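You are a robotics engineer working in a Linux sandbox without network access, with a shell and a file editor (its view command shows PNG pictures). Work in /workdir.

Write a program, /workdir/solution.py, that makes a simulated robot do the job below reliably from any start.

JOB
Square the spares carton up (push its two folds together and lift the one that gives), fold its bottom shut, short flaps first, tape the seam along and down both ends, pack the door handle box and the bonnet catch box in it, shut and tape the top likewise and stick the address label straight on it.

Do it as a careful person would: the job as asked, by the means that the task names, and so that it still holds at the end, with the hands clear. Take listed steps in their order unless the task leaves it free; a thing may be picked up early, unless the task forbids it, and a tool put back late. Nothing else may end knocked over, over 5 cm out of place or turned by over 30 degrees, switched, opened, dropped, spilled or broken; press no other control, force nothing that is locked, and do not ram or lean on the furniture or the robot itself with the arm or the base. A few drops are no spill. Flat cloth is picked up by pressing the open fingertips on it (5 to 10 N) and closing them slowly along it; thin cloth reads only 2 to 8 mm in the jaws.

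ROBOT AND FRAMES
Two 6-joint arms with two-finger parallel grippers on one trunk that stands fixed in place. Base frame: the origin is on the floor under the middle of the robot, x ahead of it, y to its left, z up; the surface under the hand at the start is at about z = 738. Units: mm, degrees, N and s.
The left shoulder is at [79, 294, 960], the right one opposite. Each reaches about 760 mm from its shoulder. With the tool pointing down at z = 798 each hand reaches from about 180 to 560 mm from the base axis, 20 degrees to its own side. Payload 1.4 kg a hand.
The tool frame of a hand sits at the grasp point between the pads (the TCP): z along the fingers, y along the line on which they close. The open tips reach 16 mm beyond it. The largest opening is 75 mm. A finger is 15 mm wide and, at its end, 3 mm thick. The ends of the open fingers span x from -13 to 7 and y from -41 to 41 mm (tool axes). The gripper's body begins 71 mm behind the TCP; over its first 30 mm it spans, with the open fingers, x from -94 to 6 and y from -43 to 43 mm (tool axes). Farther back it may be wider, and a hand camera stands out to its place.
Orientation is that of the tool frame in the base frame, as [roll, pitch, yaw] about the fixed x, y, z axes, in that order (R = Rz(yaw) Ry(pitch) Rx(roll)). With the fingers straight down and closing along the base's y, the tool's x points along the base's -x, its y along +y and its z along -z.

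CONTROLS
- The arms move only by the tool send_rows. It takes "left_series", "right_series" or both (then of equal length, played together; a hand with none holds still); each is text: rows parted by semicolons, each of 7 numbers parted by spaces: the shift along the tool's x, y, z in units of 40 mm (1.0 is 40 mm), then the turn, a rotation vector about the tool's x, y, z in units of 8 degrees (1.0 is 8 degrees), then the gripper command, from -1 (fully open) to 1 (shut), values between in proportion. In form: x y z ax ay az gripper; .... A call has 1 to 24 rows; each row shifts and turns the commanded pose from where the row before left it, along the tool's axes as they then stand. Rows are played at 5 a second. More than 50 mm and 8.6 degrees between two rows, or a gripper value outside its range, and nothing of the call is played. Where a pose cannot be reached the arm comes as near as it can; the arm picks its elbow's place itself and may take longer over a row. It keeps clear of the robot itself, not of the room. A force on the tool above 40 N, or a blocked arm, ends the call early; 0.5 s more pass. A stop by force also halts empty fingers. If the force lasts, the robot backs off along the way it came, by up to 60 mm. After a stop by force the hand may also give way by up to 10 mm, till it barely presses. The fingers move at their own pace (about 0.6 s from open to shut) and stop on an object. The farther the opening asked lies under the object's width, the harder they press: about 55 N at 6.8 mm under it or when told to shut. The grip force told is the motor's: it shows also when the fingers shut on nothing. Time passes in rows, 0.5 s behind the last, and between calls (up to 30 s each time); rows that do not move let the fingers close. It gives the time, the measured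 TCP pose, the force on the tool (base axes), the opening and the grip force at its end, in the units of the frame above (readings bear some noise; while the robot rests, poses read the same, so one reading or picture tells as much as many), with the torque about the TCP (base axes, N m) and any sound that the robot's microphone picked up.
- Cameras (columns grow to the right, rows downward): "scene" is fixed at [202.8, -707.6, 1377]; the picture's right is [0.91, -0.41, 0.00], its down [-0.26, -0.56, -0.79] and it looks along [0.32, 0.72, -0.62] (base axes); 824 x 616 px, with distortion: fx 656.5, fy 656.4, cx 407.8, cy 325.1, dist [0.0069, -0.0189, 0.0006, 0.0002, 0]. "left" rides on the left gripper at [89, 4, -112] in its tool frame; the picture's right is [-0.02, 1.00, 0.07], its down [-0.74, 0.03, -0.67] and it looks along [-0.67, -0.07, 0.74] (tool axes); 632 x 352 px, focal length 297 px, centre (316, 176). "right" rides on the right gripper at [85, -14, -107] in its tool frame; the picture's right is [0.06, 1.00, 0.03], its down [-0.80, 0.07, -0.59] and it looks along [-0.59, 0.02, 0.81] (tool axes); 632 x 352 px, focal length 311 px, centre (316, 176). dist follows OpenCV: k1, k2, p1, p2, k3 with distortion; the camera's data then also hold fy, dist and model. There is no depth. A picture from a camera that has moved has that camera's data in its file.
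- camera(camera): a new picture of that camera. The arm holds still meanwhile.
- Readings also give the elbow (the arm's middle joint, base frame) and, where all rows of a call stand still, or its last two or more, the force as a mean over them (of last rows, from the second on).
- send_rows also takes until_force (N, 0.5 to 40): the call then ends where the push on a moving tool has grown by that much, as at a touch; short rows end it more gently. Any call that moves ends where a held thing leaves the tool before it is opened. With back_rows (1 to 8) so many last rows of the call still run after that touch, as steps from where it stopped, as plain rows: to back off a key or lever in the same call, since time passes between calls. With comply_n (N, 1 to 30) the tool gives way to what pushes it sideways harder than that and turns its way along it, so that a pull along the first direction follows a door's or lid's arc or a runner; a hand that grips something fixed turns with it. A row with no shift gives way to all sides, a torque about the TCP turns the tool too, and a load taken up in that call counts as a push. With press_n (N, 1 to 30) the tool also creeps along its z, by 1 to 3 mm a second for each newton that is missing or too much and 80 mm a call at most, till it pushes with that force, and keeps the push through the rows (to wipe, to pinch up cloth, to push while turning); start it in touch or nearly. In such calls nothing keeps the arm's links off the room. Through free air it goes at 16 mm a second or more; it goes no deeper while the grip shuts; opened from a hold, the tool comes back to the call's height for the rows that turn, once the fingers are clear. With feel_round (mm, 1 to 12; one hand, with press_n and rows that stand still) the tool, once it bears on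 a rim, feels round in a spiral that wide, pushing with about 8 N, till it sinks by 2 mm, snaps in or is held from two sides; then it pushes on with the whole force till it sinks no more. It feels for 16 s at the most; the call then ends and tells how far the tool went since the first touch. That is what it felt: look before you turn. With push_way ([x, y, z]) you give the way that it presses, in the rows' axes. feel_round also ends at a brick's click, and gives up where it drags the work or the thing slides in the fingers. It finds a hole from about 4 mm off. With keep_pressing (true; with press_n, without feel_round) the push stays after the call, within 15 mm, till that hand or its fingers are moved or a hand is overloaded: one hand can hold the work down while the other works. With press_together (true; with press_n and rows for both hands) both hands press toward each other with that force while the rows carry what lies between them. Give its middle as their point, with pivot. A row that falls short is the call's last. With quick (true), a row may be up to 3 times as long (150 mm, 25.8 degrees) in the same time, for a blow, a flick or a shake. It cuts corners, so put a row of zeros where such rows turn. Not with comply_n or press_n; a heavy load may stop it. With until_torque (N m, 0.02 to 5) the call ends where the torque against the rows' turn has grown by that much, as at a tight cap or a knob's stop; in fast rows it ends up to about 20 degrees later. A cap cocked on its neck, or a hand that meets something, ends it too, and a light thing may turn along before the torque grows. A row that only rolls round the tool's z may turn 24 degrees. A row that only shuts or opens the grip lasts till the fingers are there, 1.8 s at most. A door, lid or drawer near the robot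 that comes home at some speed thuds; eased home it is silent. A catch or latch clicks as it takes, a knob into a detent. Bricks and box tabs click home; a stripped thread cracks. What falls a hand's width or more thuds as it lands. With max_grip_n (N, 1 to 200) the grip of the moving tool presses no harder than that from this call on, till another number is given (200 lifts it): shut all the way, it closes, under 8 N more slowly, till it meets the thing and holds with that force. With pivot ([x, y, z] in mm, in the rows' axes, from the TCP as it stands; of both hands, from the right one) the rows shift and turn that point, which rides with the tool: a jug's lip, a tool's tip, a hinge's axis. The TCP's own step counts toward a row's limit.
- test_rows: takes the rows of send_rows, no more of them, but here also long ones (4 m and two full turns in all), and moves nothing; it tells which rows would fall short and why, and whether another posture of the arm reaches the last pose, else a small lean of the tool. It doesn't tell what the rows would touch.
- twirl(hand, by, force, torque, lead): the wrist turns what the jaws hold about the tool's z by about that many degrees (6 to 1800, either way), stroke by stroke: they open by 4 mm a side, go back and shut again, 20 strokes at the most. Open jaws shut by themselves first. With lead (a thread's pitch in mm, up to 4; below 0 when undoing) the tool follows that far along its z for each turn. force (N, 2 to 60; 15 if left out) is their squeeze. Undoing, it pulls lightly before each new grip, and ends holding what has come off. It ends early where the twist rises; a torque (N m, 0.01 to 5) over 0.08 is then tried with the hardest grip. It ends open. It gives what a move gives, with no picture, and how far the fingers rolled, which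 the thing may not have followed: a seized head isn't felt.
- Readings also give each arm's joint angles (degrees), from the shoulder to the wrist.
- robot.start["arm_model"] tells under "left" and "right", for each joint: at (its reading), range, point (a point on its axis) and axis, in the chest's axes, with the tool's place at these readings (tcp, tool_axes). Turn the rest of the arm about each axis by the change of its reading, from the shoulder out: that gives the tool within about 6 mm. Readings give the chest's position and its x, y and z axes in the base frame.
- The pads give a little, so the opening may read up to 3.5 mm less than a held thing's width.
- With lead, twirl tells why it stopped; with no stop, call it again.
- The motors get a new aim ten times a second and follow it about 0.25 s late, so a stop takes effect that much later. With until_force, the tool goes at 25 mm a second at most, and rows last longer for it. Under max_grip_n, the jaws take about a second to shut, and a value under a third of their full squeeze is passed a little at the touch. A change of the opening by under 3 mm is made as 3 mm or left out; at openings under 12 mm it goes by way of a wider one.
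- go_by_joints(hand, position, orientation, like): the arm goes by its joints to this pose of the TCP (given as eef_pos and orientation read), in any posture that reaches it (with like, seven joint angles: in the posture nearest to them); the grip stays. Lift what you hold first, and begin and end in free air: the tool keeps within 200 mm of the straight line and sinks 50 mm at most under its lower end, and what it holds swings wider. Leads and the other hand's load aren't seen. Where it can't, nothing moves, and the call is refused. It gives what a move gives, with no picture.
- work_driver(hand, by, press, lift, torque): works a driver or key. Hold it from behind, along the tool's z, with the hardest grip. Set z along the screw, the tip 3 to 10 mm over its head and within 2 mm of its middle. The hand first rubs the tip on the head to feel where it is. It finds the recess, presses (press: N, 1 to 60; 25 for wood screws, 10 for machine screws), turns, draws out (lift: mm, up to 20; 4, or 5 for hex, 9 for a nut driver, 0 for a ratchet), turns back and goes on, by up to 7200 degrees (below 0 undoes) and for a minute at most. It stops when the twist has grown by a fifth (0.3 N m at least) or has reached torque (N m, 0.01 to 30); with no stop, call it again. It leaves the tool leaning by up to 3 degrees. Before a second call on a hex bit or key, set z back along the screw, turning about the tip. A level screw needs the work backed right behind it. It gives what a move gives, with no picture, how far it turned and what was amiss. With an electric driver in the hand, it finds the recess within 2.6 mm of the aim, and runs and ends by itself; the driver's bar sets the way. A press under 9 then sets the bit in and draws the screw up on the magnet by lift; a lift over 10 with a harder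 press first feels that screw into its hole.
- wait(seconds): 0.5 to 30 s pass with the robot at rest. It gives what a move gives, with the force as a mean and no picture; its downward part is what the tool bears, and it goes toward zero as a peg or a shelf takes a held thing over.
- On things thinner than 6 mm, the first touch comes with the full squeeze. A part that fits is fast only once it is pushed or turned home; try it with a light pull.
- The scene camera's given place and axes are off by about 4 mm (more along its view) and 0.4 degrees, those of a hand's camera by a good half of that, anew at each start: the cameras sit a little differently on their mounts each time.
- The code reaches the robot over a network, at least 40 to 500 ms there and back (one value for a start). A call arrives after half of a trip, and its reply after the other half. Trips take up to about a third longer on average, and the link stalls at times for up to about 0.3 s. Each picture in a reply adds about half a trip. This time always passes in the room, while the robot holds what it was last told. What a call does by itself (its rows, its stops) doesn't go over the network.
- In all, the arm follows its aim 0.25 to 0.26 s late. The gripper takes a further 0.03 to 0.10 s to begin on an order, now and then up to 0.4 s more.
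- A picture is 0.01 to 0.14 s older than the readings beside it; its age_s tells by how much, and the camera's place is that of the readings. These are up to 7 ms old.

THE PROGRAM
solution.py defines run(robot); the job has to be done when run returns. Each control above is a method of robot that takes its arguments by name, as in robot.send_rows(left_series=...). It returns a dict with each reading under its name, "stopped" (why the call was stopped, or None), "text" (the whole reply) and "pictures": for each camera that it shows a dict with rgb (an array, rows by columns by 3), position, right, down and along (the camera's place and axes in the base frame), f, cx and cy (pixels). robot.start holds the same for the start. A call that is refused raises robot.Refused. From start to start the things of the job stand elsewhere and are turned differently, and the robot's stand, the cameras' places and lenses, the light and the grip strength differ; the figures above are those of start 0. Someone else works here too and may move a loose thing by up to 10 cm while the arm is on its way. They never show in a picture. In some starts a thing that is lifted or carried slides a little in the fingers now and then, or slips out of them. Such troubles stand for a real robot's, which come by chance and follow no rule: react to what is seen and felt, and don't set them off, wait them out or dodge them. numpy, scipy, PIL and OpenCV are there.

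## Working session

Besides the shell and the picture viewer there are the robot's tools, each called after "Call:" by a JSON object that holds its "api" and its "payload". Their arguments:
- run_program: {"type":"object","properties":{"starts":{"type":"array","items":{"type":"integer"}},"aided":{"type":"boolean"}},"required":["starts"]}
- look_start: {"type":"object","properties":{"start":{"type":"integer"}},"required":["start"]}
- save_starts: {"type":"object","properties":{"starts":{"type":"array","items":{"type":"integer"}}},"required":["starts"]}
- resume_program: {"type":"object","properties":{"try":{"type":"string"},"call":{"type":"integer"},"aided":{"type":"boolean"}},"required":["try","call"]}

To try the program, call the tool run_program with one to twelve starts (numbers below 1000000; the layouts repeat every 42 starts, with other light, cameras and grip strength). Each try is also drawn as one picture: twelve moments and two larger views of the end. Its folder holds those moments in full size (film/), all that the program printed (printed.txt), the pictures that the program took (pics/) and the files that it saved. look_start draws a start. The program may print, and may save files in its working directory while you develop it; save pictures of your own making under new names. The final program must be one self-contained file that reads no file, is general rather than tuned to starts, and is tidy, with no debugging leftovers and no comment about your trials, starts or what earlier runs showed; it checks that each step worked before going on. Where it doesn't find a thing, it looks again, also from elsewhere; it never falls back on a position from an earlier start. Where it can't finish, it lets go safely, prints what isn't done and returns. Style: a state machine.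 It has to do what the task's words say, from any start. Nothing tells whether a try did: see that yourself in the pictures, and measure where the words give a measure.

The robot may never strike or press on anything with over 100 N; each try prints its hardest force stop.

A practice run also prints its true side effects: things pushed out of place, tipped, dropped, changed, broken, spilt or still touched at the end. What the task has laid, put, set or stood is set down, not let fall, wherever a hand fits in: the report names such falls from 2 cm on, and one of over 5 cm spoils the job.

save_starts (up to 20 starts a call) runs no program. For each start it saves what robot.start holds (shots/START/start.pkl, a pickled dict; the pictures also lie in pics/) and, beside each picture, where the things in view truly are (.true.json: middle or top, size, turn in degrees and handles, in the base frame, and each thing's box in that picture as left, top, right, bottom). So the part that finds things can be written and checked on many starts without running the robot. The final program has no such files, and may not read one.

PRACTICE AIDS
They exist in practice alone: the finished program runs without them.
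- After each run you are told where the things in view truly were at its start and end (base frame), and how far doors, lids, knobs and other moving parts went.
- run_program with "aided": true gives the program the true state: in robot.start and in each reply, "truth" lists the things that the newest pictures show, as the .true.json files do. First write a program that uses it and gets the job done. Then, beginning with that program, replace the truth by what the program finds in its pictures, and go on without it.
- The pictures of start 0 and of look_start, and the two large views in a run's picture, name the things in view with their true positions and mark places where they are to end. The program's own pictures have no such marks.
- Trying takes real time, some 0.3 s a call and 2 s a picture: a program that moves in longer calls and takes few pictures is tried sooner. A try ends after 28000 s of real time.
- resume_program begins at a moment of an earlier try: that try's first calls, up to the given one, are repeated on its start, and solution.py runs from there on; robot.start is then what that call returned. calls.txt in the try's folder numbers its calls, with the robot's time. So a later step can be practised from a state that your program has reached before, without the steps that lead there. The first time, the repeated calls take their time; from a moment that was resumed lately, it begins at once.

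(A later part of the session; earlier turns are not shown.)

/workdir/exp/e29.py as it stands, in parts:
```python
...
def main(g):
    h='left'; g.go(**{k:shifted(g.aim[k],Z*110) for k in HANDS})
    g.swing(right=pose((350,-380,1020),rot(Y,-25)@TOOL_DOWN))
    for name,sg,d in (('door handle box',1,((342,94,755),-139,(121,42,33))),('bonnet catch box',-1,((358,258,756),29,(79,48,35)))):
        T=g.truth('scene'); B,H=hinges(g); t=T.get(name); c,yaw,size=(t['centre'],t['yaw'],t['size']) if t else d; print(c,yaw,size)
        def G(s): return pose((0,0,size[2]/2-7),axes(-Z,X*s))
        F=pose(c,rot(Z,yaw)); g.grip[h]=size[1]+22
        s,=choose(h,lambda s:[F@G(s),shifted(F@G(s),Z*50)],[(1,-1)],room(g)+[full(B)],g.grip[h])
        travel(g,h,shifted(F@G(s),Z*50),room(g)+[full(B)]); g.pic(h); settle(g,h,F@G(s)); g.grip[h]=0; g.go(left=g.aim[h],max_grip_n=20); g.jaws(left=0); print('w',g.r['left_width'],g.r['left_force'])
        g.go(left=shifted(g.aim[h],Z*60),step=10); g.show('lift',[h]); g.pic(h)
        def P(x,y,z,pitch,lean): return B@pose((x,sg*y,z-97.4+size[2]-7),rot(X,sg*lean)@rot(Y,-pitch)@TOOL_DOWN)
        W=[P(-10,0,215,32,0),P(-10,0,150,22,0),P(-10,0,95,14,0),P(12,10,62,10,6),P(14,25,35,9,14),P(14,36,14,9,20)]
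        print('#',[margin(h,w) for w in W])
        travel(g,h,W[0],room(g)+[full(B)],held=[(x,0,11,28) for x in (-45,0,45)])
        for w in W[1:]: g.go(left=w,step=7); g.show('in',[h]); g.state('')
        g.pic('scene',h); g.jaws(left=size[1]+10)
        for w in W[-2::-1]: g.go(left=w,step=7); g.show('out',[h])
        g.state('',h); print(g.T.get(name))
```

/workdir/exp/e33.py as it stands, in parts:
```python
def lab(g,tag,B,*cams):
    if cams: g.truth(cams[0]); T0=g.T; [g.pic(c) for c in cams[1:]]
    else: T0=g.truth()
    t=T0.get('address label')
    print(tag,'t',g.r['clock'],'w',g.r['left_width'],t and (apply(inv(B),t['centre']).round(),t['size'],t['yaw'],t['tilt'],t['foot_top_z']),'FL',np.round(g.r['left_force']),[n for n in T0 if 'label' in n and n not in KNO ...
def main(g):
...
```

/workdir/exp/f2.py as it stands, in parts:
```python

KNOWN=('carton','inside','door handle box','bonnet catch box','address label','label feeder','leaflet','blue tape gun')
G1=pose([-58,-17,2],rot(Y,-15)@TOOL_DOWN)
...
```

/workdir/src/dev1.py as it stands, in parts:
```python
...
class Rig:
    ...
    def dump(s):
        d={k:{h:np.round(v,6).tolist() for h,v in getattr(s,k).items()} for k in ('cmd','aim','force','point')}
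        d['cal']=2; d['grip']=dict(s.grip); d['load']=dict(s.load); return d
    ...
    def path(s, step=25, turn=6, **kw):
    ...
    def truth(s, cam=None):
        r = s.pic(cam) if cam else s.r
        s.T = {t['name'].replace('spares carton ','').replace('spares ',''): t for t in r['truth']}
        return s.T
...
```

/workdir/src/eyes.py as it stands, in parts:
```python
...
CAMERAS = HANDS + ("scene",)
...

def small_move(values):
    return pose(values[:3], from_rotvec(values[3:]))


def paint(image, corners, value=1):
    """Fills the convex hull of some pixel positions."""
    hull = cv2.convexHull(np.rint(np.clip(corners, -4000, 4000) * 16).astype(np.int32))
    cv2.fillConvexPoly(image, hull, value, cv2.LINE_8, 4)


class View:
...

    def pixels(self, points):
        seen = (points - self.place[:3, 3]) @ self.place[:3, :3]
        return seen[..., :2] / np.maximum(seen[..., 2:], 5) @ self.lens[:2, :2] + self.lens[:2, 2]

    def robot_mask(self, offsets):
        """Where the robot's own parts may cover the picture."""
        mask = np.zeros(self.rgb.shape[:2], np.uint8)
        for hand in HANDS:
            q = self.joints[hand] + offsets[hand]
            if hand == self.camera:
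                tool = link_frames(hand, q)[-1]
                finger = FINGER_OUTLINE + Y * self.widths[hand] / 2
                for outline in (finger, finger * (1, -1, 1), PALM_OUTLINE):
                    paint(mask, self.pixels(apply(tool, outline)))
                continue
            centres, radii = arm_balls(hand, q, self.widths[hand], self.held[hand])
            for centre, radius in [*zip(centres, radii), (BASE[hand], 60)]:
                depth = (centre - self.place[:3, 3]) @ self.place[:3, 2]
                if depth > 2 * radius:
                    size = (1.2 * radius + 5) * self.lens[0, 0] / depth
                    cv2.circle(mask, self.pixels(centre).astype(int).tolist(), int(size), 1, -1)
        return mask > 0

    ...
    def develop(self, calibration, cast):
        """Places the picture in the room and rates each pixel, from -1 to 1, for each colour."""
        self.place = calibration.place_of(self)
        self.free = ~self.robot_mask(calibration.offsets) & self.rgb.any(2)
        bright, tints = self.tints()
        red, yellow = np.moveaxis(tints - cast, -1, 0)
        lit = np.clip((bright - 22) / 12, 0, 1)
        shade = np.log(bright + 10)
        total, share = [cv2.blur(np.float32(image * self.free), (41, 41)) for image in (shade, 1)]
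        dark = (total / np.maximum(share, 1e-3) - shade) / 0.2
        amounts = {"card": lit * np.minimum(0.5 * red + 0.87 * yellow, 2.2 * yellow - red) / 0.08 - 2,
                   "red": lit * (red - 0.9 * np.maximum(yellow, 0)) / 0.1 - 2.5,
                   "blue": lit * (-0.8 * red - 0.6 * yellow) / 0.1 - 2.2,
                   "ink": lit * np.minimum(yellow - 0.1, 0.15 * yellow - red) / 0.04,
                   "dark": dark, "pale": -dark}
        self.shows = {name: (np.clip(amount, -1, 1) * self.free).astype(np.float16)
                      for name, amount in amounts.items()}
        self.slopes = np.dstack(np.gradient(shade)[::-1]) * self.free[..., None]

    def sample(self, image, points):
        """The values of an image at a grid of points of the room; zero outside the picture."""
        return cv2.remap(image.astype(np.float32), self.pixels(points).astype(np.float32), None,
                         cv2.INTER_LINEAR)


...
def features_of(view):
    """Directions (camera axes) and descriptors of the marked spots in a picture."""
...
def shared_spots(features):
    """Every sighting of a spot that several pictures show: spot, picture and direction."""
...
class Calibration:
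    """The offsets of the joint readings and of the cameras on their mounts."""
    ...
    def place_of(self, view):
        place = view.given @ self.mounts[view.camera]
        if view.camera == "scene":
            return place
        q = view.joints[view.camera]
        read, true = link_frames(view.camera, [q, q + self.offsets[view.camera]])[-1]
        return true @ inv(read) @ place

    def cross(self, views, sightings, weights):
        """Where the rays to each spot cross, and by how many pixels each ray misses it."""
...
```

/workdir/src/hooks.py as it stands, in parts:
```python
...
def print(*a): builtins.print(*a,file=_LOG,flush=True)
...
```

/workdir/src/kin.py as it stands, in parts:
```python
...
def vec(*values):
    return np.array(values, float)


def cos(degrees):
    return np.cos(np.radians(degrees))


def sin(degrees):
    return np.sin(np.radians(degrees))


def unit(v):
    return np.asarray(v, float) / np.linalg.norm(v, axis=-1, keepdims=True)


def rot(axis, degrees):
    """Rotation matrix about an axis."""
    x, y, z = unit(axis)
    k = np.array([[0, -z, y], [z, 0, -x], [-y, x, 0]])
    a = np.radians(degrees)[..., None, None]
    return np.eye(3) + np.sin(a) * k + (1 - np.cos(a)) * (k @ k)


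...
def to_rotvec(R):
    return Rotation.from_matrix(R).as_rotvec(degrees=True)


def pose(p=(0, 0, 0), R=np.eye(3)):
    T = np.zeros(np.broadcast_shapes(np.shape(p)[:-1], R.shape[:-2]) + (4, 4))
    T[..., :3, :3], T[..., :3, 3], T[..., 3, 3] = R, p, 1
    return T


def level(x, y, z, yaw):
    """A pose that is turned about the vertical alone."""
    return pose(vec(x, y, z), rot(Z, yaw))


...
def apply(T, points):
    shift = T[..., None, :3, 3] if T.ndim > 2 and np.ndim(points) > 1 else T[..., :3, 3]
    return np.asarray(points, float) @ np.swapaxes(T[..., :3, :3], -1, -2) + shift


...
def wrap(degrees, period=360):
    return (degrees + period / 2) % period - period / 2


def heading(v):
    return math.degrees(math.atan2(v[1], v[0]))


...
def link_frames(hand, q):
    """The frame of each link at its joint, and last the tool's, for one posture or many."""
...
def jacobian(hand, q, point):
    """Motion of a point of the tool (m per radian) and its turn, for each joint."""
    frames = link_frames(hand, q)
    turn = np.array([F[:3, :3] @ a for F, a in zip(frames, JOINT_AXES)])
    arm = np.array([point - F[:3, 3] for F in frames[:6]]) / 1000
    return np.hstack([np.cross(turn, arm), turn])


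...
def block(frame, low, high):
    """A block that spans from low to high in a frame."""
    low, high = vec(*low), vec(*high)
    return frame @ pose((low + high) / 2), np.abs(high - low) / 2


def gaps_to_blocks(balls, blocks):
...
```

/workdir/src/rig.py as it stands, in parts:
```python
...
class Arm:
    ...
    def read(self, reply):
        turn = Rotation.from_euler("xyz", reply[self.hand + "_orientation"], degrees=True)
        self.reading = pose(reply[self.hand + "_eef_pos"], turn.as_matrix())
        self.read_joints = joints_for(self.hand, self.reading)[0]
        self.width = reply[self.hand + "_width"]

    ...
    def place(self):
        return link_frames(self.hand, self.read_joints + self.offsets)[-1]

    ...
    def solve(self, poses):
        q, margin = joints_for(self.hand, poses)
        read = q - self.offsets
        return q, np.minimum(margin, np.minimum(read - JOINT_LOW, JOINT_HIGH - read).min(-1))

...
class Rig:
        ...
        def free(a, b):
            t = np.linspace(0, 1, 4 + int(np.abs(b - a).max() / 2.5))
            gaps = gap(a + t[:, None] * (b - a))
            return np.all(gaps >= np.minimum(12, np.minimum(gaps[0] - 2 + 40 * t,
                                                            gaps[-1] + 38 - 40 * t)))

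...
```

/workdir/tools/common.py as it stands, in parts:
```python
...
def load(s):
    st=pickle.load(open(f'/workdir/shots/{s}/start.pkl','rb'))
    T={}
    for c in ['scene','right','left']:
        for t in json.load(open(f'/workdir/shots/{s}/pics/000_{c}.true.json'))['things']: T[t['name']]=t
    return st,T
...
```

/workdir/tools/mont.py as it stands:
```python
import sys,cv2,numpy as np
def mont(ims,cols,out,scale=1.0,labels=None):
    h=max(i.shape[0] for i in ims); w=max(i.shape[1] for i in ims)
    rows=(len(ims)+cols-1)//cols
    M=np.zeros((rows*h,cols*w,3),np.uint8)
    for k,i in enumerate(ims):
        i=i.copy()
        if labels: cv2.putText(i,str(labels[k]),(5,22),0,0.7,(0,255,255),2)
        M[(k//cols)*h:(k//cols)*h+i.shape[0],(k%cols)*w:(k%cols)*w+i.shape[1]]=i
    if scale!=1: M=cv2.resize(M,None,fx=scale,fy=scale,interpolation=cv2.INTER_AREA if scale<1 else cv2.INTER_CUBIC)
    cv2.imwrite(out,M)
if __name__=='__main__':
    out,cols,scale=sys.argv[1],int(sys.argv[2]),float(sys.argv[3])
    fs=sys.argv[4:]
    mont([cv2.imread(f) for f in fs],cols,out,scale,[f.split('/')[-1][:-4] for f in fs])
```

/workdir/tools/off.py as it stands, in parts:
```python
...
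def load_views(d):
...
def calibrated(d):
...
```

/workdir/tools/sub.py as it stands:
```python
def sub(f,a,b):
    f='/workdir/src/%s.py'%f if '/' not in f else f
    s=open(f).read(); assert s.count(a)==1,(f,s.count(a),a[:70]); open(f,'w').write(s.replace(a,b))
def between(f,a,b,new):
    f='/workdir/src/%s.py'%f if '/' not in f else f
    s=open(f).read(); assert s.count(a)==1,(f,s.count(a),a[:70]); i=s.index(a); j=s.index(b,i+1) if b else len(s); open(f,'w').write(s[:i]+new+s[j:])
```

View /workdir/v/a.png

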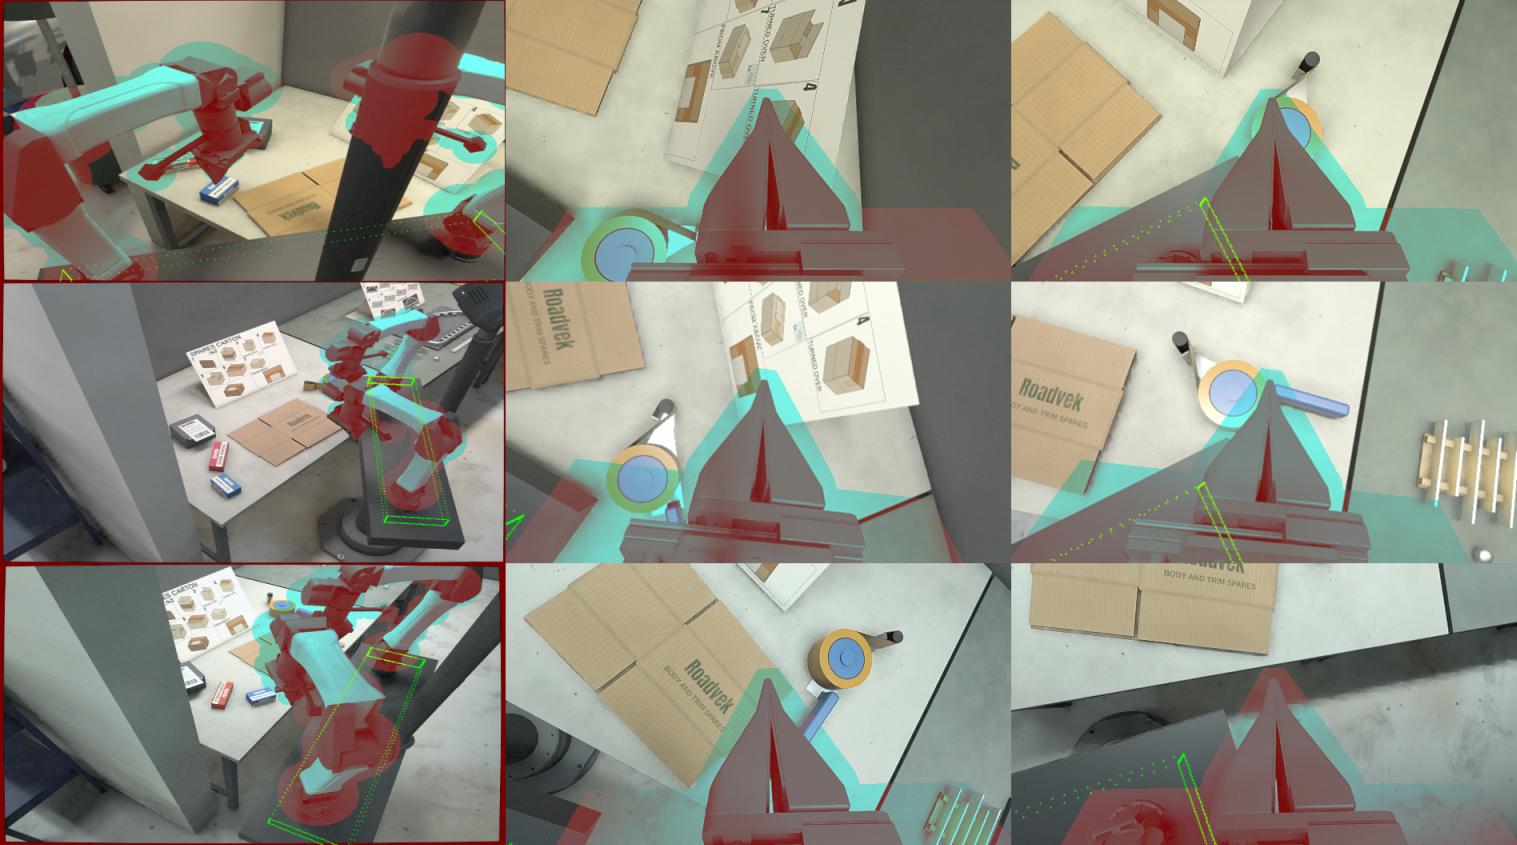

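```bash
cd /workdir && python3 - <<'P'
exec(open('tools/sub.py').read())
f='src/eyes.py'
sub(f,'''        mask = np.zeros(self.rgb.shape[:2], np.uint8)
''','''        mask = np.zeros(self.rgb.shape[:2], np.uint8)
        for points in TRUNK_OUTLINES:
            ahead = points[self.depths(points) > 20]
            if len(ahead):
                paint(mask, self.pixels(ahead))
''')
sub(f,"depth = (centre - self.place[:3, 3]) @ self.place[:3, 2]","depth = self.depths(centre)")
sub(f,'''    def pixels(self, points):''','''    def depths(self, points):
        return (points - self.place[:3, 3]) @ self.place[:3, 2]

    def pixels(self, points):''')
sub(f,'''

def small_move''','''TRUNK_OUTLINES = [np.mgrid[-110:170:8j, -440:440:23j, 825:865:2j].reshape(3, -1).T,
                  np.mgrid[-100:10:2j, -50:50:2j, 865:1700:20j].reshape(3, -1).T]


def small_move''')
P
cat > src/things.py <<'P'


# ---------------------------------------------------------------- the things of the job
# A thing is drawn as a list of parts, each the corners of a convex solid and its colour. It
# is found by changing its values till that drawing fits the pictures best.

def slab(low, high):
    return np.array(list(itertools.product(*zip(low, high))), float)


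def drum(x, y, radius, low, high):
    return np.array([(x + radius * cos(a), y + radius * sin(a), z)
                     for a in range(0, 360, 15) for z in (low, high)])


class Thing:
    """Something that stands on the bench; its frame lies on the bench top."""

    name, size, sure = "", (0, 0, 0), 0.5
    leniency = -1                           # the least that a pixel of another colour counts

    def __init__(self, z):
        self.x, self.y, self.z, self.yaw = 400.0, -150.0, z, 0.0

    @property
    def frame(self):
        return level(self.x, self.y, self.z, self.yaw)

    @property
    def middle(self):
        return apply(self.frame, Z * self.size[2] / 2)

    def put(self, frame):
        self.x, self.y, self.yaw = *frame[:2, 3], heading(frame[:3, 0])

    def blocks(self):
        x, y, z = self.size
        return [block(self.frame, (-x / 2, -y / 2, 0), (x / 2, y / 2, z))]

    def parts(self):
        raise NotImplementedError

    def support(self, views):
        """The sum of what the pictures show under the drawing, and the area of it in view."""
        frame = self.frame
        parts = [(apply(frame, corners), colour) for corners, colour in self.parts()]
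        colours = sorted({colour for _, colour in parts})
        total = area = 0
        for view in views:
            pixels = [view.pixels(corners) for corners, _ in parts]
            low, high = [np.clip(end, 0, view.free.shape[::-1]).astype(int)
                         for end in (np.vstack(pixels).min(0), np.vstack(pixels).max(0) + 2)]
            if np.any(high <= low) or min(view.depths(c).min() for c, _ in parts) < 10:
                continue
            window = np.s_[low[1]:high[1], low[0]:high[0]]
            drawing = np.zeros((high - low)[::-1], np.uint8)
            for corners, (_, colour) in zip(pixels, parts):
                paint(drawing, corners - low, colours.index(colour) + 1)
            for number, colour in enumerate(colours, 1):
                total += view.shows[colour][window][drawing == number].sum() / 100
            area += np.count_nonzero(drawing * view.free[window])
        return total, area

    def likeness(self, views):
        total, area = self.support(views)
        return total / (area + 100)

    def clearest(self, views, count=10):
        return sorted(views, key=lambda view: -self.support([view])[0])[:count]

    def refine(self, views, **steps):
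        """Fits the named values, beginning with steps of the given sizes."""
        def misfit(values):
            vars(self).update(zip(steps, values * sizes))
            return -self.support(views)[0]

        sizes = vec(*steps.values())
        values = np.array([getattr(self, name) for name in steps]) / sizes
        for scale in (1, -0.6, 0.3):
            simplex = values + scale * np.eye(len(steps) + 1)[:, 1:]
            values = minimize(misfit, values, method="Nelder-Mead", options={
                "initial_simplex": simplex, "xatol": 0.03, "fatol": np.inf}).x
        misfit(values)

    def search(self, views, reach, others=()):
        """Tries every place within reach of the last one, and every turn, in a view from above."""
        grid = np.moveaxis(np.mgrid[-reach:reach:5.0, -reach:reach:5.0, :1][..., 0], 0, -1)
        grid += self.frame[:3, 3]
        parts, charts = self.parts(), []
        for corners, colour in parts:
            points = grid + Z * corners[:, 2].max()
            charts.append(sum(view.sample(view.shows[colour], points) / 100 for view in views)
                          / (0.3 + sum(view.sample(view.free, points) for view in views)))
        taken = gaps_to_blocks((grid + Z * 15, 8), others) < 0
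        best = -np.inf
        for yaw in range(0, 360, 6):
            drawing, score = np.zeros((101, 101), np.uint8), -9.0 * taken
            for number, (corners, _) in enumerate(parts, 1):
                paint(drawing, (corners @ rot(Z, yaw).T)[:, 1::-1] / 5 + 50, number)
            for number, chart in enumerate(charts, 1):
                part = np.float32(drawing == number)
                rim = cv2.dilate(part, np.ones((7, 7))) - part
                score += cv2.filter2D(chart, -1, part / part.sum() - 0.7 * rim / rim.sum(),
                                      borderType=cv2.BORDER_CONSTANT)
            if score.max() > best:
                best = score.max()
                self.put(level(*grid.reshape(-1, 3)[score.argmax()], yaw))


class SmallBox(Thing):
    leniency, sure = -0.25, 0.1

    def __init__(self, z, name, colour, size):
        super().__init__(z)
        self.name, self.colour = name, colour
        self.length, self.width, self.height = size

    @property
    def size(self):
        return self.length, self.width, self.height

    def parts(self):
        x, y, z = self.size
        return [(slab((-x / 2, -y / 2, 0), (x / 2, y / 2, z)), self.colour)]


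class Feeder(Thing):
    """The feeder with the label, whose free end points along -y."""

    name, size, sure = "address label", (120, 118, 75), 0.15
    label_end = vec(0, -83, 75)

    def parts(self):
        return [(slab((-60, -59, 0), (60, 59, 75)), "dark"),
                (slab((-38, -83, 75), (38, 31, 75)), "pale")]


class Gun(Thing):
    """The tape gun on its side: x runs along the handle to the nose, the roll lies toward y."""

    name, size = "tape gun", (307, 125, 58)
    rx,ry,rr,z0,z1,hr,hz,h0,h1,hy,hw,k0,k1=26,7,55,4,54,38,56,-153,-30,-17,11,12,46

    def parts(s):
        return [(slab((s.h0, s.hy-s.hw, s.k0), (s.h1, s.hy+s.hw, s.k1)), "blue"),
                (drum(s.rx, s.ry, s.rr, s.z0, s.z1), "card"), (drum(s.rx, s.ry, s.hr, s.hz, s.hz), "blue")]


class FlatCarton(Thing):
    """The carton as it comes: x runs from fold to fold, y toward its top."""

    name, size = "flat carton", (366, 254, 11)
    a,b,h=183,127,9

    def parts(s):
        return [(slab((-s.a, -s.b, 0), (s.a, s.b, s.h)), "card"),
                (slab((20, -10, 11), (130, 20, 11)), "ink")]
P
python3 - <<'P'
exec(open('/workdir/tools/sub.py').read())
f='/workdir/src/eyes.py'
sub(f,"(np.clip(amount, -1, 1) * self.free).astype(np.float16)","np.int8(100 * np.clip(amount, -1, 1) * self.free)")
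sub(f,"from -1 to 1, for each colour","from -100 to 100, by colours")
sub(f,'''                   "dark": dark, "pale": -dark}
''','''                   "dark": dark, "pale": -dark}
        amounts |= {"some " + name: np.maximum(amounts[name], -0.25) for name in ("red", "blue")}
''')
sub('/workdir/src/things.py',"    leniency = -1                           # the least that a pixel of another colour counts\n","")
sub('/workdir/src/things.py',"leniency, sure = -0.25, 0.1","sure = 0.1")
P
cat > /tmp/d.py <<'P'
exec(open('tools/off.py').read())
def draw(v,things):
    im=v.rgb[:,:,::-1].copy()
    for t in things:
        for c,_ in t.parts():
            c=apply(t.frame,c)
            if v.depths(c).min()>10: cv2.polylines(im,[cv2.convexHull((v.pixels(c)*16).astype(np.int32))],True,(0,255,0),1,cv2.LINE_AA,4)
    return im
ims=[]
for d in sorted(glob.glob('runs/04[78]_*')):
    cal,spots,V,T=calibrated(d); t0=time.time(); z0=T['spares carton']['foot_top_z'][0]
    def rep(t,n,off=(0,0,0)):
        F=level(*T[n]['centre'][:2],z0,T[n]['yaw'])@pose(off); print('  ',n,t.frame[:3,3]-F[:3,3],round(wrap(t.yaw-T[n]['yaw']),1),'like %.2f'%t.likeness(t.clearest(V)),np.array(t.size)-T[n]['size'] if 'box' in n else '','t %.1f'%(time.time()-t0))
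    c=FlatCarton(740); c.search(V,750); W=c.clearest(V,16); c.refine(W,x=8,y=8,z=6,yaw=3); c.refine(W,x=2,y=2,z=2,yaw=1,a=3,b=3,h=3); rep(c,'spares carton',(75,0,0)); print(vec(c.a,c.b,c.h)); z=z0
    g=Gun(z); g.search(V,750); W=g.clearest(V); g.refine(W,x=6,y=6,yaw=4); rep(g,'blue tape gun')
    K='rr z0 z1 hr hz h0 h1 hy hw k0 k1'.split(); g.refine(W,x=3,y=3,yaw=2,**{k:4 for k in K}); print({k:round(float(getattr(g,k))) for k in K}); rep(g,'blue tape gun')
    f=Feeder(z); f.search(V,750); f.refine(f.clearest(V),x=5,y=5,yaw=3); rep(f,'label feeder'); B=[]
    for n,col,size in (('door handle box','some red',(130,45,36)),('bonnet catch box','some blue',(85,52,38))):
        b=SmallBox(z,n,col,size); b.search(V,750,g.blocks()); b.refine(b.clearest(V),x=5,y=5,yaw=4,length=8,width=5,height=4); rep(b,n); B.append(b)
    ims+=[draw(t.clearest(V)[0],[c,g,f]+B) for t in (g,f)]
mont([cv2.resize(i,(632,352)) for i in ims],2,'v/a.png',1)
P
python3 /tmp/d.py
```

```text
   spares carton [ 1.2 -4.7 -0.8] -0.0 like 0.89  t 2.3
[179.7 126.3   6. ]
   blue tape gun [4.5 6.2 0. ] -1.3 like 0.70  t 3.5
{'rr': 54, 'z0': 3, 'z1': 50, 'hr': 36, 'hz': 51, 'h0': -156, 'h1': -28, 'hy': -12, 'hw': 10, 'k0': 19, 'k1': 44}
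   blue tape gun [6.1 2.  0. ] -0.1 like 0.86  t 4.6
   label feeder [ 4.8 -3.3  0. ] -0.6 like 0.63  t 5.4
   door handle box [-1.4 -8.9  0. ] 0.1 like 0.58 [ 12.  -22.   -0.3] t 5.9
   bonnet catch box [-673.1  379.     0. ] -95.9 like 0.53 [110.6 196.1 122.2] t 6.4
   spares carton [-12.1  -1.9 -15.4] -1.8 like 0.91  t 2.3
[175.4 125.1  26.5]
   blue tape gun [ -3.8 -12.6   0. ] 23.0 like 0.73  t 3.4
{'rr': 56, 'z0': 5, 'z1': 48, 'hr': 36, 'hz': 50, 'h0': -150, 'h1': -27, 'hy': -12, 'hw': 14, 'k0': 14, 'k1': 45}
   blue tape gun [ -3.  -15.3   0. ] 24.1 like 0.83  t 4.2
   label feeder [-12. -10.   0.] -0.3 like 0.53  t 5.0
   door handle box [ -9.1 -11.    0. ] -1.2 like 0.59 [ 15.5 -28.3  -7.1] t 5.5
   bonnet catch box [-5.4 -4.4  0. ] 178.9 like 0.36 [ 0.8 -0.4 -5.5] t 6.0
   spares carton [-6.9  7.2 -6.8] 1.2 like 0.70  t 2.4
[175.  124.2  10.6]
   blue tape gun [ 0.  15.8  0. ] 0.8 like 0.55  t 3.6
{'rr': 53, 'z0': 0, 'z1': 50, 'hr': 35, 'hz': 49, 'h0': -156, 'h1': -29, 'hy': -15, 'hw': 5, 'k0': 17, 'k1': 59}
   blue tape gun [ 4.2 15.1  0. ] 0.9 like 0.64  t 4.6
   label feeder [-18.8   9.8   0. ] 2.5 like 0.53  t 5.4
   door handle box [-5.2 10.2  0. ] -179.4 like 0.38 [ 4.1 -6.  -8.5] t 6.0
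   bonnet catch box [ 78.6 420.4   0. ] -5.4 like 0.63 [21.3 -7.6 -3.5] t 6.5
   spares carton [ -7.8 -13.6   3.1] -0.4 like 0.95  t 1.9
[182.  125.7  -0. ]
   blue tape gun [-0.8 -9.4  0. ] 1.3 like 0.60  t 3.1
{'rr': 51, 'z0': 5, 'z1': 55, 'hr': 35, 'hz': 53, 'h0': -157, 'h1': -37, 'hy': -16, 'hw': 10, 'k0': 16, 'k1': 43}
   blue tape gun [  0.9 -11.1   0. ] 2.1 like 0.81  t 4.2
   label feeder [ -5.5 -12.6   0. ] -0.4 like 0.60  t 5.0
   door handle box [ 2.1 -9.4  0. ] -0.3 like 0.35 [ 2.3 -1.7 -5.9] t 5.5
   bonnet catch box [-1.7 -9.3  0. ] 179.4 like 0.32 [ 1.   1.4 -3.7] t 6.0
```

View /workdir/v/a.png

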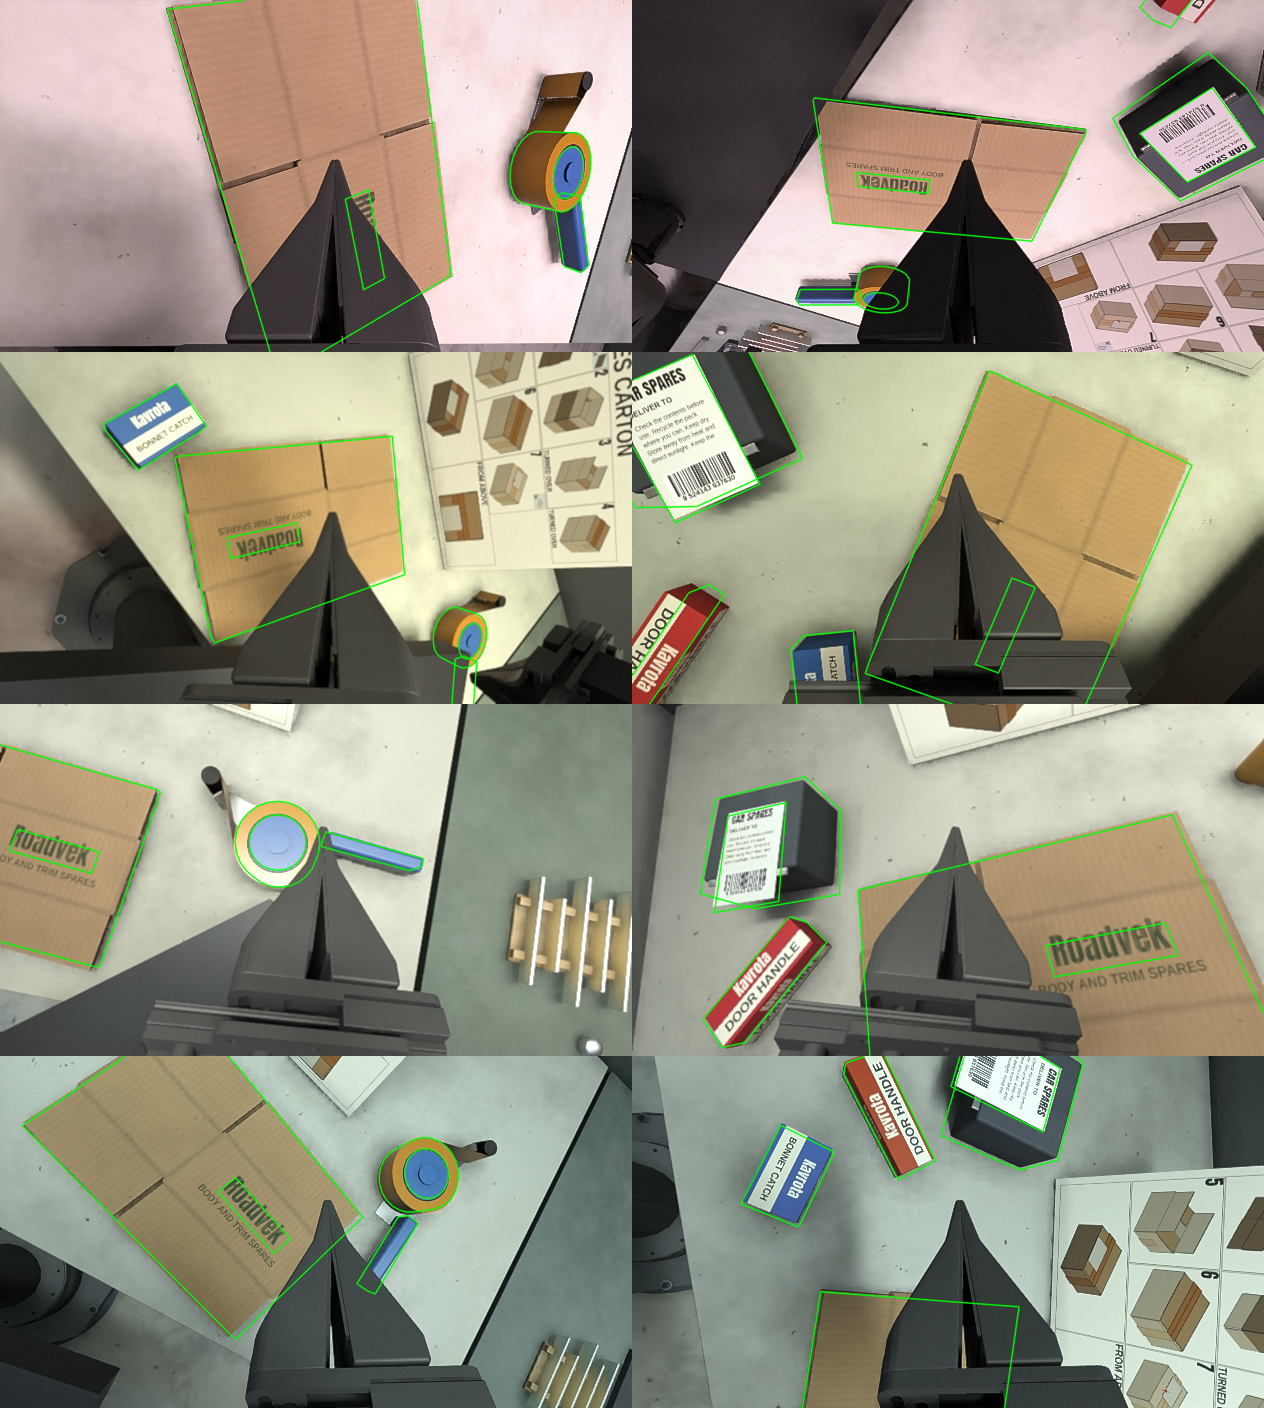

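```bash
cd /workdir && cat >> tools/off.py <<'P'
def draw(v,things,half=None,n=240):
    im=v.rgb[:,:,::-1].copy(); k=1; o=np.zeros(2)
    if half:
        m=things[0].middle; k=n/2/(half*v.lens[0,0]/max(v.depths(m),50)); o=n/2-k*v.pixels(m); im=cv2.warpAffine(im,np.array([[k,0,o[0]],[0,k,o[1]]]),(n,n),flags=cv2.INTER_CUBIC)
    for t in things:
        for c,_ in t.parts():
            c=apply(t.frame,c)
            if v.depths(c).min()>10: cv2.polylines(im,[cv2.convexHull(((v.pixels(c)*k+o)*16).astype(np.int32))],True,(0,255,0),1,cv2.LINE_AA,4)
    return im
P
cat > /tmp/e.py <<'P'
exec(open('tools/off.py').read())
d='runs/048_start22'
cal,spots,V,T=calibrated(d); print(pickle.load(open(d+'/cal.pkl','rb'))[2]); print({c:(m[:3,3],to_rotvec(m[:3,:3])) for c,m in cal.mounts.items()})
for n in ('label feeder','spares carton'): print({tuple(v.truth[n]['centre']) for v in V if n in v.truth})
f=Feeder(748); f.search(V,750); print(vars(f)); W=f.clearest(V,18); f.refine(W,x=5,y=5,z=4,yaw=3); print(vars(f))
mont([draw(v,[f],110) for v in W],6,'v/a.png',1,[v.camera+str(v.number) for v in W])
P
python3 /tmp/e.py
```

```text
[ 54. 125. 224. 191.  83. 132.  99.  96. 196.  64. 239. 102. 102.  83. 116.  14. 170. 200. 133.  93. 158.   0.  30. 145. 107.  41. 141. 148. 101. 171.  68. 277. 161.
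 209. 187. 292. 157.  31.  92.  33.  27. 177. 187. 184.  32.  24. 153.]
{'left': (array([3.4, 3.4, 1.9]), array([-0.2,  0.2, -0. ])), 'right': (array([ 0.1,  2.4, -1.5]), array([-0.1, -0. ,  0. ])), 'scene': (array([0.5, 4.2, 4.2]), array([-0.3, -0.2, -0.8]))}
{(728.0, -78.0, 785.0)}
{(455.0, -87.0, 749.0)}
{'x': np.float64(700.0), 'y': np.float64(-70.0), 'z': 748, 'yaw': -144.0}
{'x': np.float64(721.9899057140665), 'y': np.float64(-64.90446661937972), 'z': np.float64(738.1743522935195), 'yaw': np.float64(-136.75039566664748)}
```

View /workdir/v/a.png

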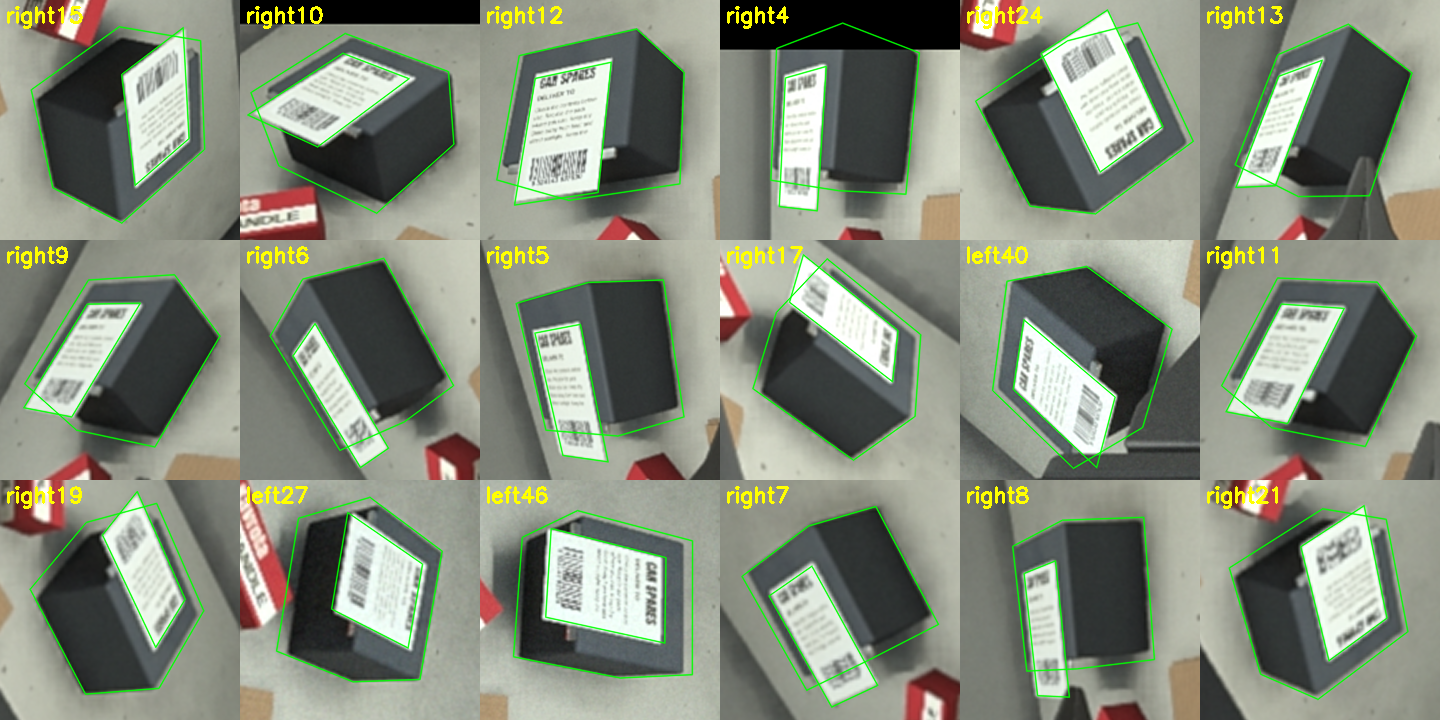

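```bash
cd /workdir && python3 - <<'P'
exec(open('/workdir/tools/sub.py').read())
f='/workdir/src/things.py'
sub(f,"slab((-60, -59, 0), (60, 59, 75))","slab((-59, -51, 0), (59, 58, 73))")
sub(f,"26,7,55,4,54,38,56,-153,-30,-17,11,12,46","26,7,54,5,53,36,54,-153,-32,-16,10,16,42")
sub(f,"183,127,9","180,126,9")
P
cat > /tmp/e.py <<'P'
exec(open('tools/off.py').read())
for d in sorted(glob.glob('runs/04[78]_*')):
    cal,spots,V,T=calibrated(d); z0=T['spares carton']['foot_top_z'][0]; print(d,cal.offsets)
    for t,n,off in ((FlatCarton(z0),'spares carton',(75,0,0)),(Gun(z0),'blue tape gun',(0,0,0)),(Feeder(z0),'label feeder',(0,0,0))):
        F=level(*T[n]['centre'][:2],z0,T[n]['yaw'])@pose(off); t.put(F); out=[]
        for cams in (CAMERAS,('left',),('right',)):
            W=t.clearest([v for v in V if v.camera in cams],20); t.refine(W,x=8,y=8,z=6,yaw=2);t.refine(W,x=3,y=3,z=3,yaw=1); out+=[t.frame[:3,3]-F[:3,3],round(wrap(t.yaw-T[n]['yaw']),1)]
        print('  ',n[:6],F[:2,3].round(),*out)
    S=spots[abs(spots[:,2]-z0)<20]; c=FlatCarton(z0); c.put(level(*T['spares carton']['centre'],T['spares carton']['yaw'])@pose((75,0,0)))
    S=S[gaps_to_blocks((S,0),c.blocks())>25]; A=np.c_[(S[:,:2]-(400,-100))/1000,np.ones(len(S))]; w=np.ones(len(S))
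    for i in range(30): p=np.linalg.lstsq(A*w[:,None],(S[:,2]-z0)*w,rcond=None)[0]; r=A@p-S[:,2]+z0; w=1/np.sqrt(1+r**2)
    print('   plane mm/m',p,len(S),(abs(r)<1.5).sum())
P
python3 /tmp/e.py
```

```text
runs/047_start24 {'left': array([-0.8,  0.3,  0.5, -2.2,  1.3, -3.5]), 'right': array([-1. ,  0.9, -0.8,  0.4,  0.5, -0.9])}
   spares [ 374. -140.] [ 1.4 -3.9 -3. ] -0.0 [ 1.7 -5.3 -3.9] 0.2 [ 1.9 -3.  -5.4] -0.7
   blue t [ 428. -488.] [ 7.   1.3 -3.5] 1.2 [ 7.4 -0.2 -4.4] 1.1 [ 6.9  1.7 -4.1] 1.1
   label  [544. 145.] [ 6.7 -3.  -2.9] -0.5 [ 4.6 -2.4 -0.4] -0.3 [ 6.5 -3.3 -2.8] -0.7
   plane mm/m [-14.4   1.1   1. ] 58 16
runs/048_start10 {'left': array([-1. ,  0.9,  0. , -0.3,  0.2, -0.4]), 'right': array([-0.9,  0.8, -0. ,  2.6,  0.1, -2.7])}
   spares [ 334. -140.] [-11.   -2.9  -3.5] -1.3 [-8.6 -5.9 -7.3] -1.9 [-11.   -1.7  -3.7] -1.3
   blue t [ 124. -514.] [-4.8 -5.6 -4.2] 0.3 [-4.6 -7.5 -5.4] -0.1 [-4.5 -6.4 -5.6] 1.5
   label  [674. -25.] [-6.2 -9.7 -6.7] -1.1 [-5.5 -9.5 -7.3] -0.9 [-7.3 -9.9 -6.4] -1.1
   plane mm/m [-23.2  11.4   9.1] 75 11
runs/048_start22 {'left': array([ 2.3,  1.9, -0.7,  4.7, -2.3,  0.5]), 'right': array([ 0.2,  0.9, -0. ,  0.7,  1.7,  2.7])}
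   spares [ 404. -142.] [-5.5  7.3 -9.1] 0.9 [-6.3  1.7 -9.6] 1.3 [ -3.9   9.9 -10.8] 1.3
   blue t [ 208. -503.] [ 3.3 14.8 -4.3] 1.1 [ 7.4 12.4 -6.2] 3.2 [ 2.7 15.2 -3.5] 1.7
   label  [728. -78.] [-6.4 12.2 -9.4] 1.4 [ -6.8  13.3 -10.1] 2.4 [-6.9 11.7 -8.7] 1.1
   plane mm/m [17.2 -5.2  3. ] 77 11
runs/048_start33 {'left': array([-0.3,  0.8, -0.2, -1.6, -2.2, -2.6]), 'right': array([-1.1,  0.9, -0.1,  0.7, -0.5, -2.5])}
   spares [ 408. -414.] [ -2.  -11.2  -8.8] 0.3 [ -2.1 -20.9  -8. ] -0.2 [ -6.6 -13.1  -2.6] -0.6
   blue t [ 507. -679.] [  1.2 -13.1  -1.4] 2.3 [  4.1 -17.8  -3.5] 2.5 [-2.9 -8.9  3.8] 1.4
   label  [615. -34.] [  1.  -12.3  -5.7] -0.8 [  1.9 -13.1  -6.7] -0.9 [  0.7 -12.6  -5.4] -1.8
   plane mm/m [-32.7  -0.5   5.9] 58 11
```

```bash
cd /workdir && cat > /tmp/f.py <<'P'
exec(open('tools/off.py').read())
np.set_printoptions(precision=2)
def torque(h,q):
    F=link_frames(h,q); t=np.zeros(6)
    for i,c,m in ((1,(0,0,130),1.3),(2,(120,0,55),.9),(3,(40,0,-50),.45),(4,(0,0,-20),.35),(5,(0,0,-70),.6)):
        p=apply(F[i],c); t[:i+1]-=jacobian(h,q,p)[:i+1,2]*m*9.8
    return t
for d in sorted(glob.glob('runs/04[78]_*')):
    L,V=load_views(d)
    if not os.path.exists(d+'/sight.pkl'): pickle.dump(shared_spots([features_of(v) for v in V]),open(d+'/sight.pkl','wb'))
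    spot,number,rays=pickle.load(open(d+'/sight.pkl','rb')); cal=pickle.load(open(d+'/cal.pkl','rb'))[0]
    v0=np.r_[cal['offsets']['left'],cal['offsets']['right'],np.concatenate([np.r_[m[:3,3],to_rotvec(m[:3,:3])] for m in cal['mounts'].values()])]
    prev={}
    for v in V:
        if v.camera!='scene': q=v.joints[v.camera]; v.tq=torque(v.camera,q); v.dir=np.sign(q-prev.get(v.camera,q)); prev[v.camera]=q
    N=30+6+6+8+6
    def res(x,w):
        c=Calibration(x[:30]); base=dict(c.offsets)
        def place(v):
            if v.camera!='scene': c.offsets[v.camera]=base[v.camera]+x[30:36]*v.tq+x[36:42]*v.dir+x[50:56]*np.tanh(v.tq/.1)
            return Calibration.place_of(c,v)
        c.place_of=place
        k=np.array([CAMERAS.index(v.camera) for v in V])[number]; I=np.vstack([x[42:50].reshape(2,4),np.zeros(4)])[k]/100
        p=rays[:,:2]/rays[:,2:]; p=p*(1+I[:,:1]+I[:,1:2]*(p**2).sum(1,keepdims=True))+I[:,2:]
        return c.cross(V,(spot,number,unit(np.c_[p,np.ones(len(p))])),w)
    print(d)
    for name,idx in (('base',[]),('sag',range(31,35)),('dir',range(36,42)),('intr',range(42,50)),('play',range(53,55)),('all',[*range(31,35),*range(36,50),53,54])):
        idx=list(range(30))+list(idx); x=np.r_[v0,np.zeros(N-30)]; sp=np.r_[Calibration.SPREAD.ravel(),np.ones(N-30)][idx]; w=np.ones(len(spot))
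        for s in (20,8,3,2): m=res(x,w)[1]; w=1/(1+(m**2).sum(1)/s**2)**2+1e-6
        for s in (2,1.5,1.2,1.2,1.2):
            S,m=res(x,w); w=1/(1+(m**2).sum(1)/s**2)**2+1e-6; S,m=res(x,w)
            J=np.array([(res(x+np.eye(N)[i]*.01,w)[1]-m).ravel() for i in idx])/.01; Jw=J*np.repeat(w-1e-6,3)/(2*s)**2
            x[idx]-=np.linalg.solve(Jw@J.T+np.diag(sp**-2.),Jw@m.ravel()+x[idx]/sp**2)
        e=np.linalg.norm(m,axis=1); print('  ',name,'med %.3f'%np.median(e),'in %.2f'%(e<1.2).mean(),x[[0,1,2,6,7,8]],x[idx[30:]])
P
python3 /tmp/f.py
```

```text
runs/047_start24
   base med 0.811 in 0.61 [-0.8   0.35  0.39 -0.99  0.93 -0.88] []
   sag med 0.674 in 0.64 [-0.89 -0.4   0.15 -0.69  0.28 -0.94] [0.06 0.08 0.08 0.03]
   dir med 0.714 in 0.64 [-0.76  0.51 -0.12 -1.07  0.92 -1.  ] [-0.07  0.03 -0.02 -0.04  0.01  0.  ]
   intr med 0.794 in 0.61 [-0.83  0.34  0.46 -0.98  0.96 -0.84] [ 0.86 -0.07 -0.27  0.14  0.6  -0.39  0.03 -0.18]
   play med 0.769 in 0.63 [-0.7   0.29  0.59 -0.82  1.12 -0.88] [0.43 0.09]
   all med 0.478 in 0.69 [-0.76 -0.53  0.41 -0.63  0.32 -0.85] [ 0.06  0.07  0.16 -0.14 -0.07 -0.01  0.   -0.01  0.    0.04  0.15 -0.22  0.06 -0.   -0.14 -0.27  0.23 -0.1   0.32  0.19]
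runs/048_start10
   base med 0.635 in 0.69 [-1.02  0.96  0.   -0.9   0.84 -0.04] []
   sag med 0.530 in 0.71 [-1.3  -0.41  0.65 -0.67  0.09  0.2 ] [0.06 0.03 0.24 0.77]
   dir med 0.578 in 0.71 [-0.98  1.08 -0.19 -1.06  0.86 -0.06] [-0.08  0.02 -0.    0.01 -0.01 -0.  ]
   intr med 0.630 in 0.69 [-1.02  0.9   0.09 -0.89  0.86 -0.07] [ 0.47  0.04  0.01  0.03 -0.29  0.09 -0.    0.3 ]
   play med 0.614 in 0.70 [-1.01  0.98  0.14 -0.74  1.23 -0.16] [0.33 0.09]
   all med 0.412 in 0.74 [-1.15 -0.01  0.34 -0.92  0.56 -0.05] [ 0.06  0.02  0.39  0.43 -0.1   0.01  0.01  0.   -0.02 -0.03 -0.33 -0.04  0.08 -0.36 -0.48 -0.38  0.07 -0.03  0.24  0.19]
runs/048_start22
   base med 0.868 in 0.60 [ 2.25  1.93 -0.59  0.12  1.41 -0.36] []
   sag med 0.704 in 0.65 [ 2.21  0.34 -0.17  0.7   0.25 -0.05] [0.08 0.04 0.39 0.98]
   dir med 0.792 in 0.62 [ 2.29  1.89 -0.65  0.29  1.11 -0.25] [-0.06 -0.03 -0.06 -0.05  0.01 -0.01]
   intr med 0.844 in 0.60 [ 2.23  2.04 -0.69  0.07  1.41 -0.4 ] [ 0.26  0.03  0.35 -0.65 -0.19 -0.21  0.04 -0.07]
   play med 0.796 in 0.61 [ 2.19  1.67 -0.24  0.23  1.55 -0.33] [1.2  0.18]
   all med 0.534 in 0.69 [ 2.19  0.31 -0.18  0.62  0.31 -0.26] [ 0.08  0.05  0.39  0.48 -0.06 -0.02 -0.02 -0.03 -0.   -0.01 -0.97  0.15 -0.14 -0.88 -0.9  -0.42 -0.   -0.3   1.05  0.24]
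runs/048_start33
   base med 0.996 in 0.55 [-0.25  0.84 -0.13 -1.1   0.89  0.01] []
   sag med 0.778 in 0.63 [-0.27 -0.88  0.57 -0.63 -0.44  0.33] [0.08 0.02 0.31 0.79]
   dir med 0.830 in 0.61 [-0.38  0.85 -0.43 -1.18  0.77 -0.04] [-0.1   0.03  0.01  0.02 -0.01  0.06]
   intr med 0.962 in 0.56 [-0.23  0.85 -0.09 -1.08  0.93  0.01] [ 0.44  0.06 -0.2   0.    0.18  0.5   0.01 -0.62]
   play med 0.905 in 0.58 [-0.32  0.66  0.16 -1.03  0.71  0.26] [0.21 0.17]
   all med 0.515 in 0.70 [-0.41 -0.64  0.21 -0.74 -0.42  0.27] [ 0.08  0.04  0.28  0.34 -0.09 -0.01 -0.01  0.01 -0.01  0.02 -0.5   0.01 -0.18 -0.36 -0.45 -0.03  0.03 -0.22  0.2   0.19]
```

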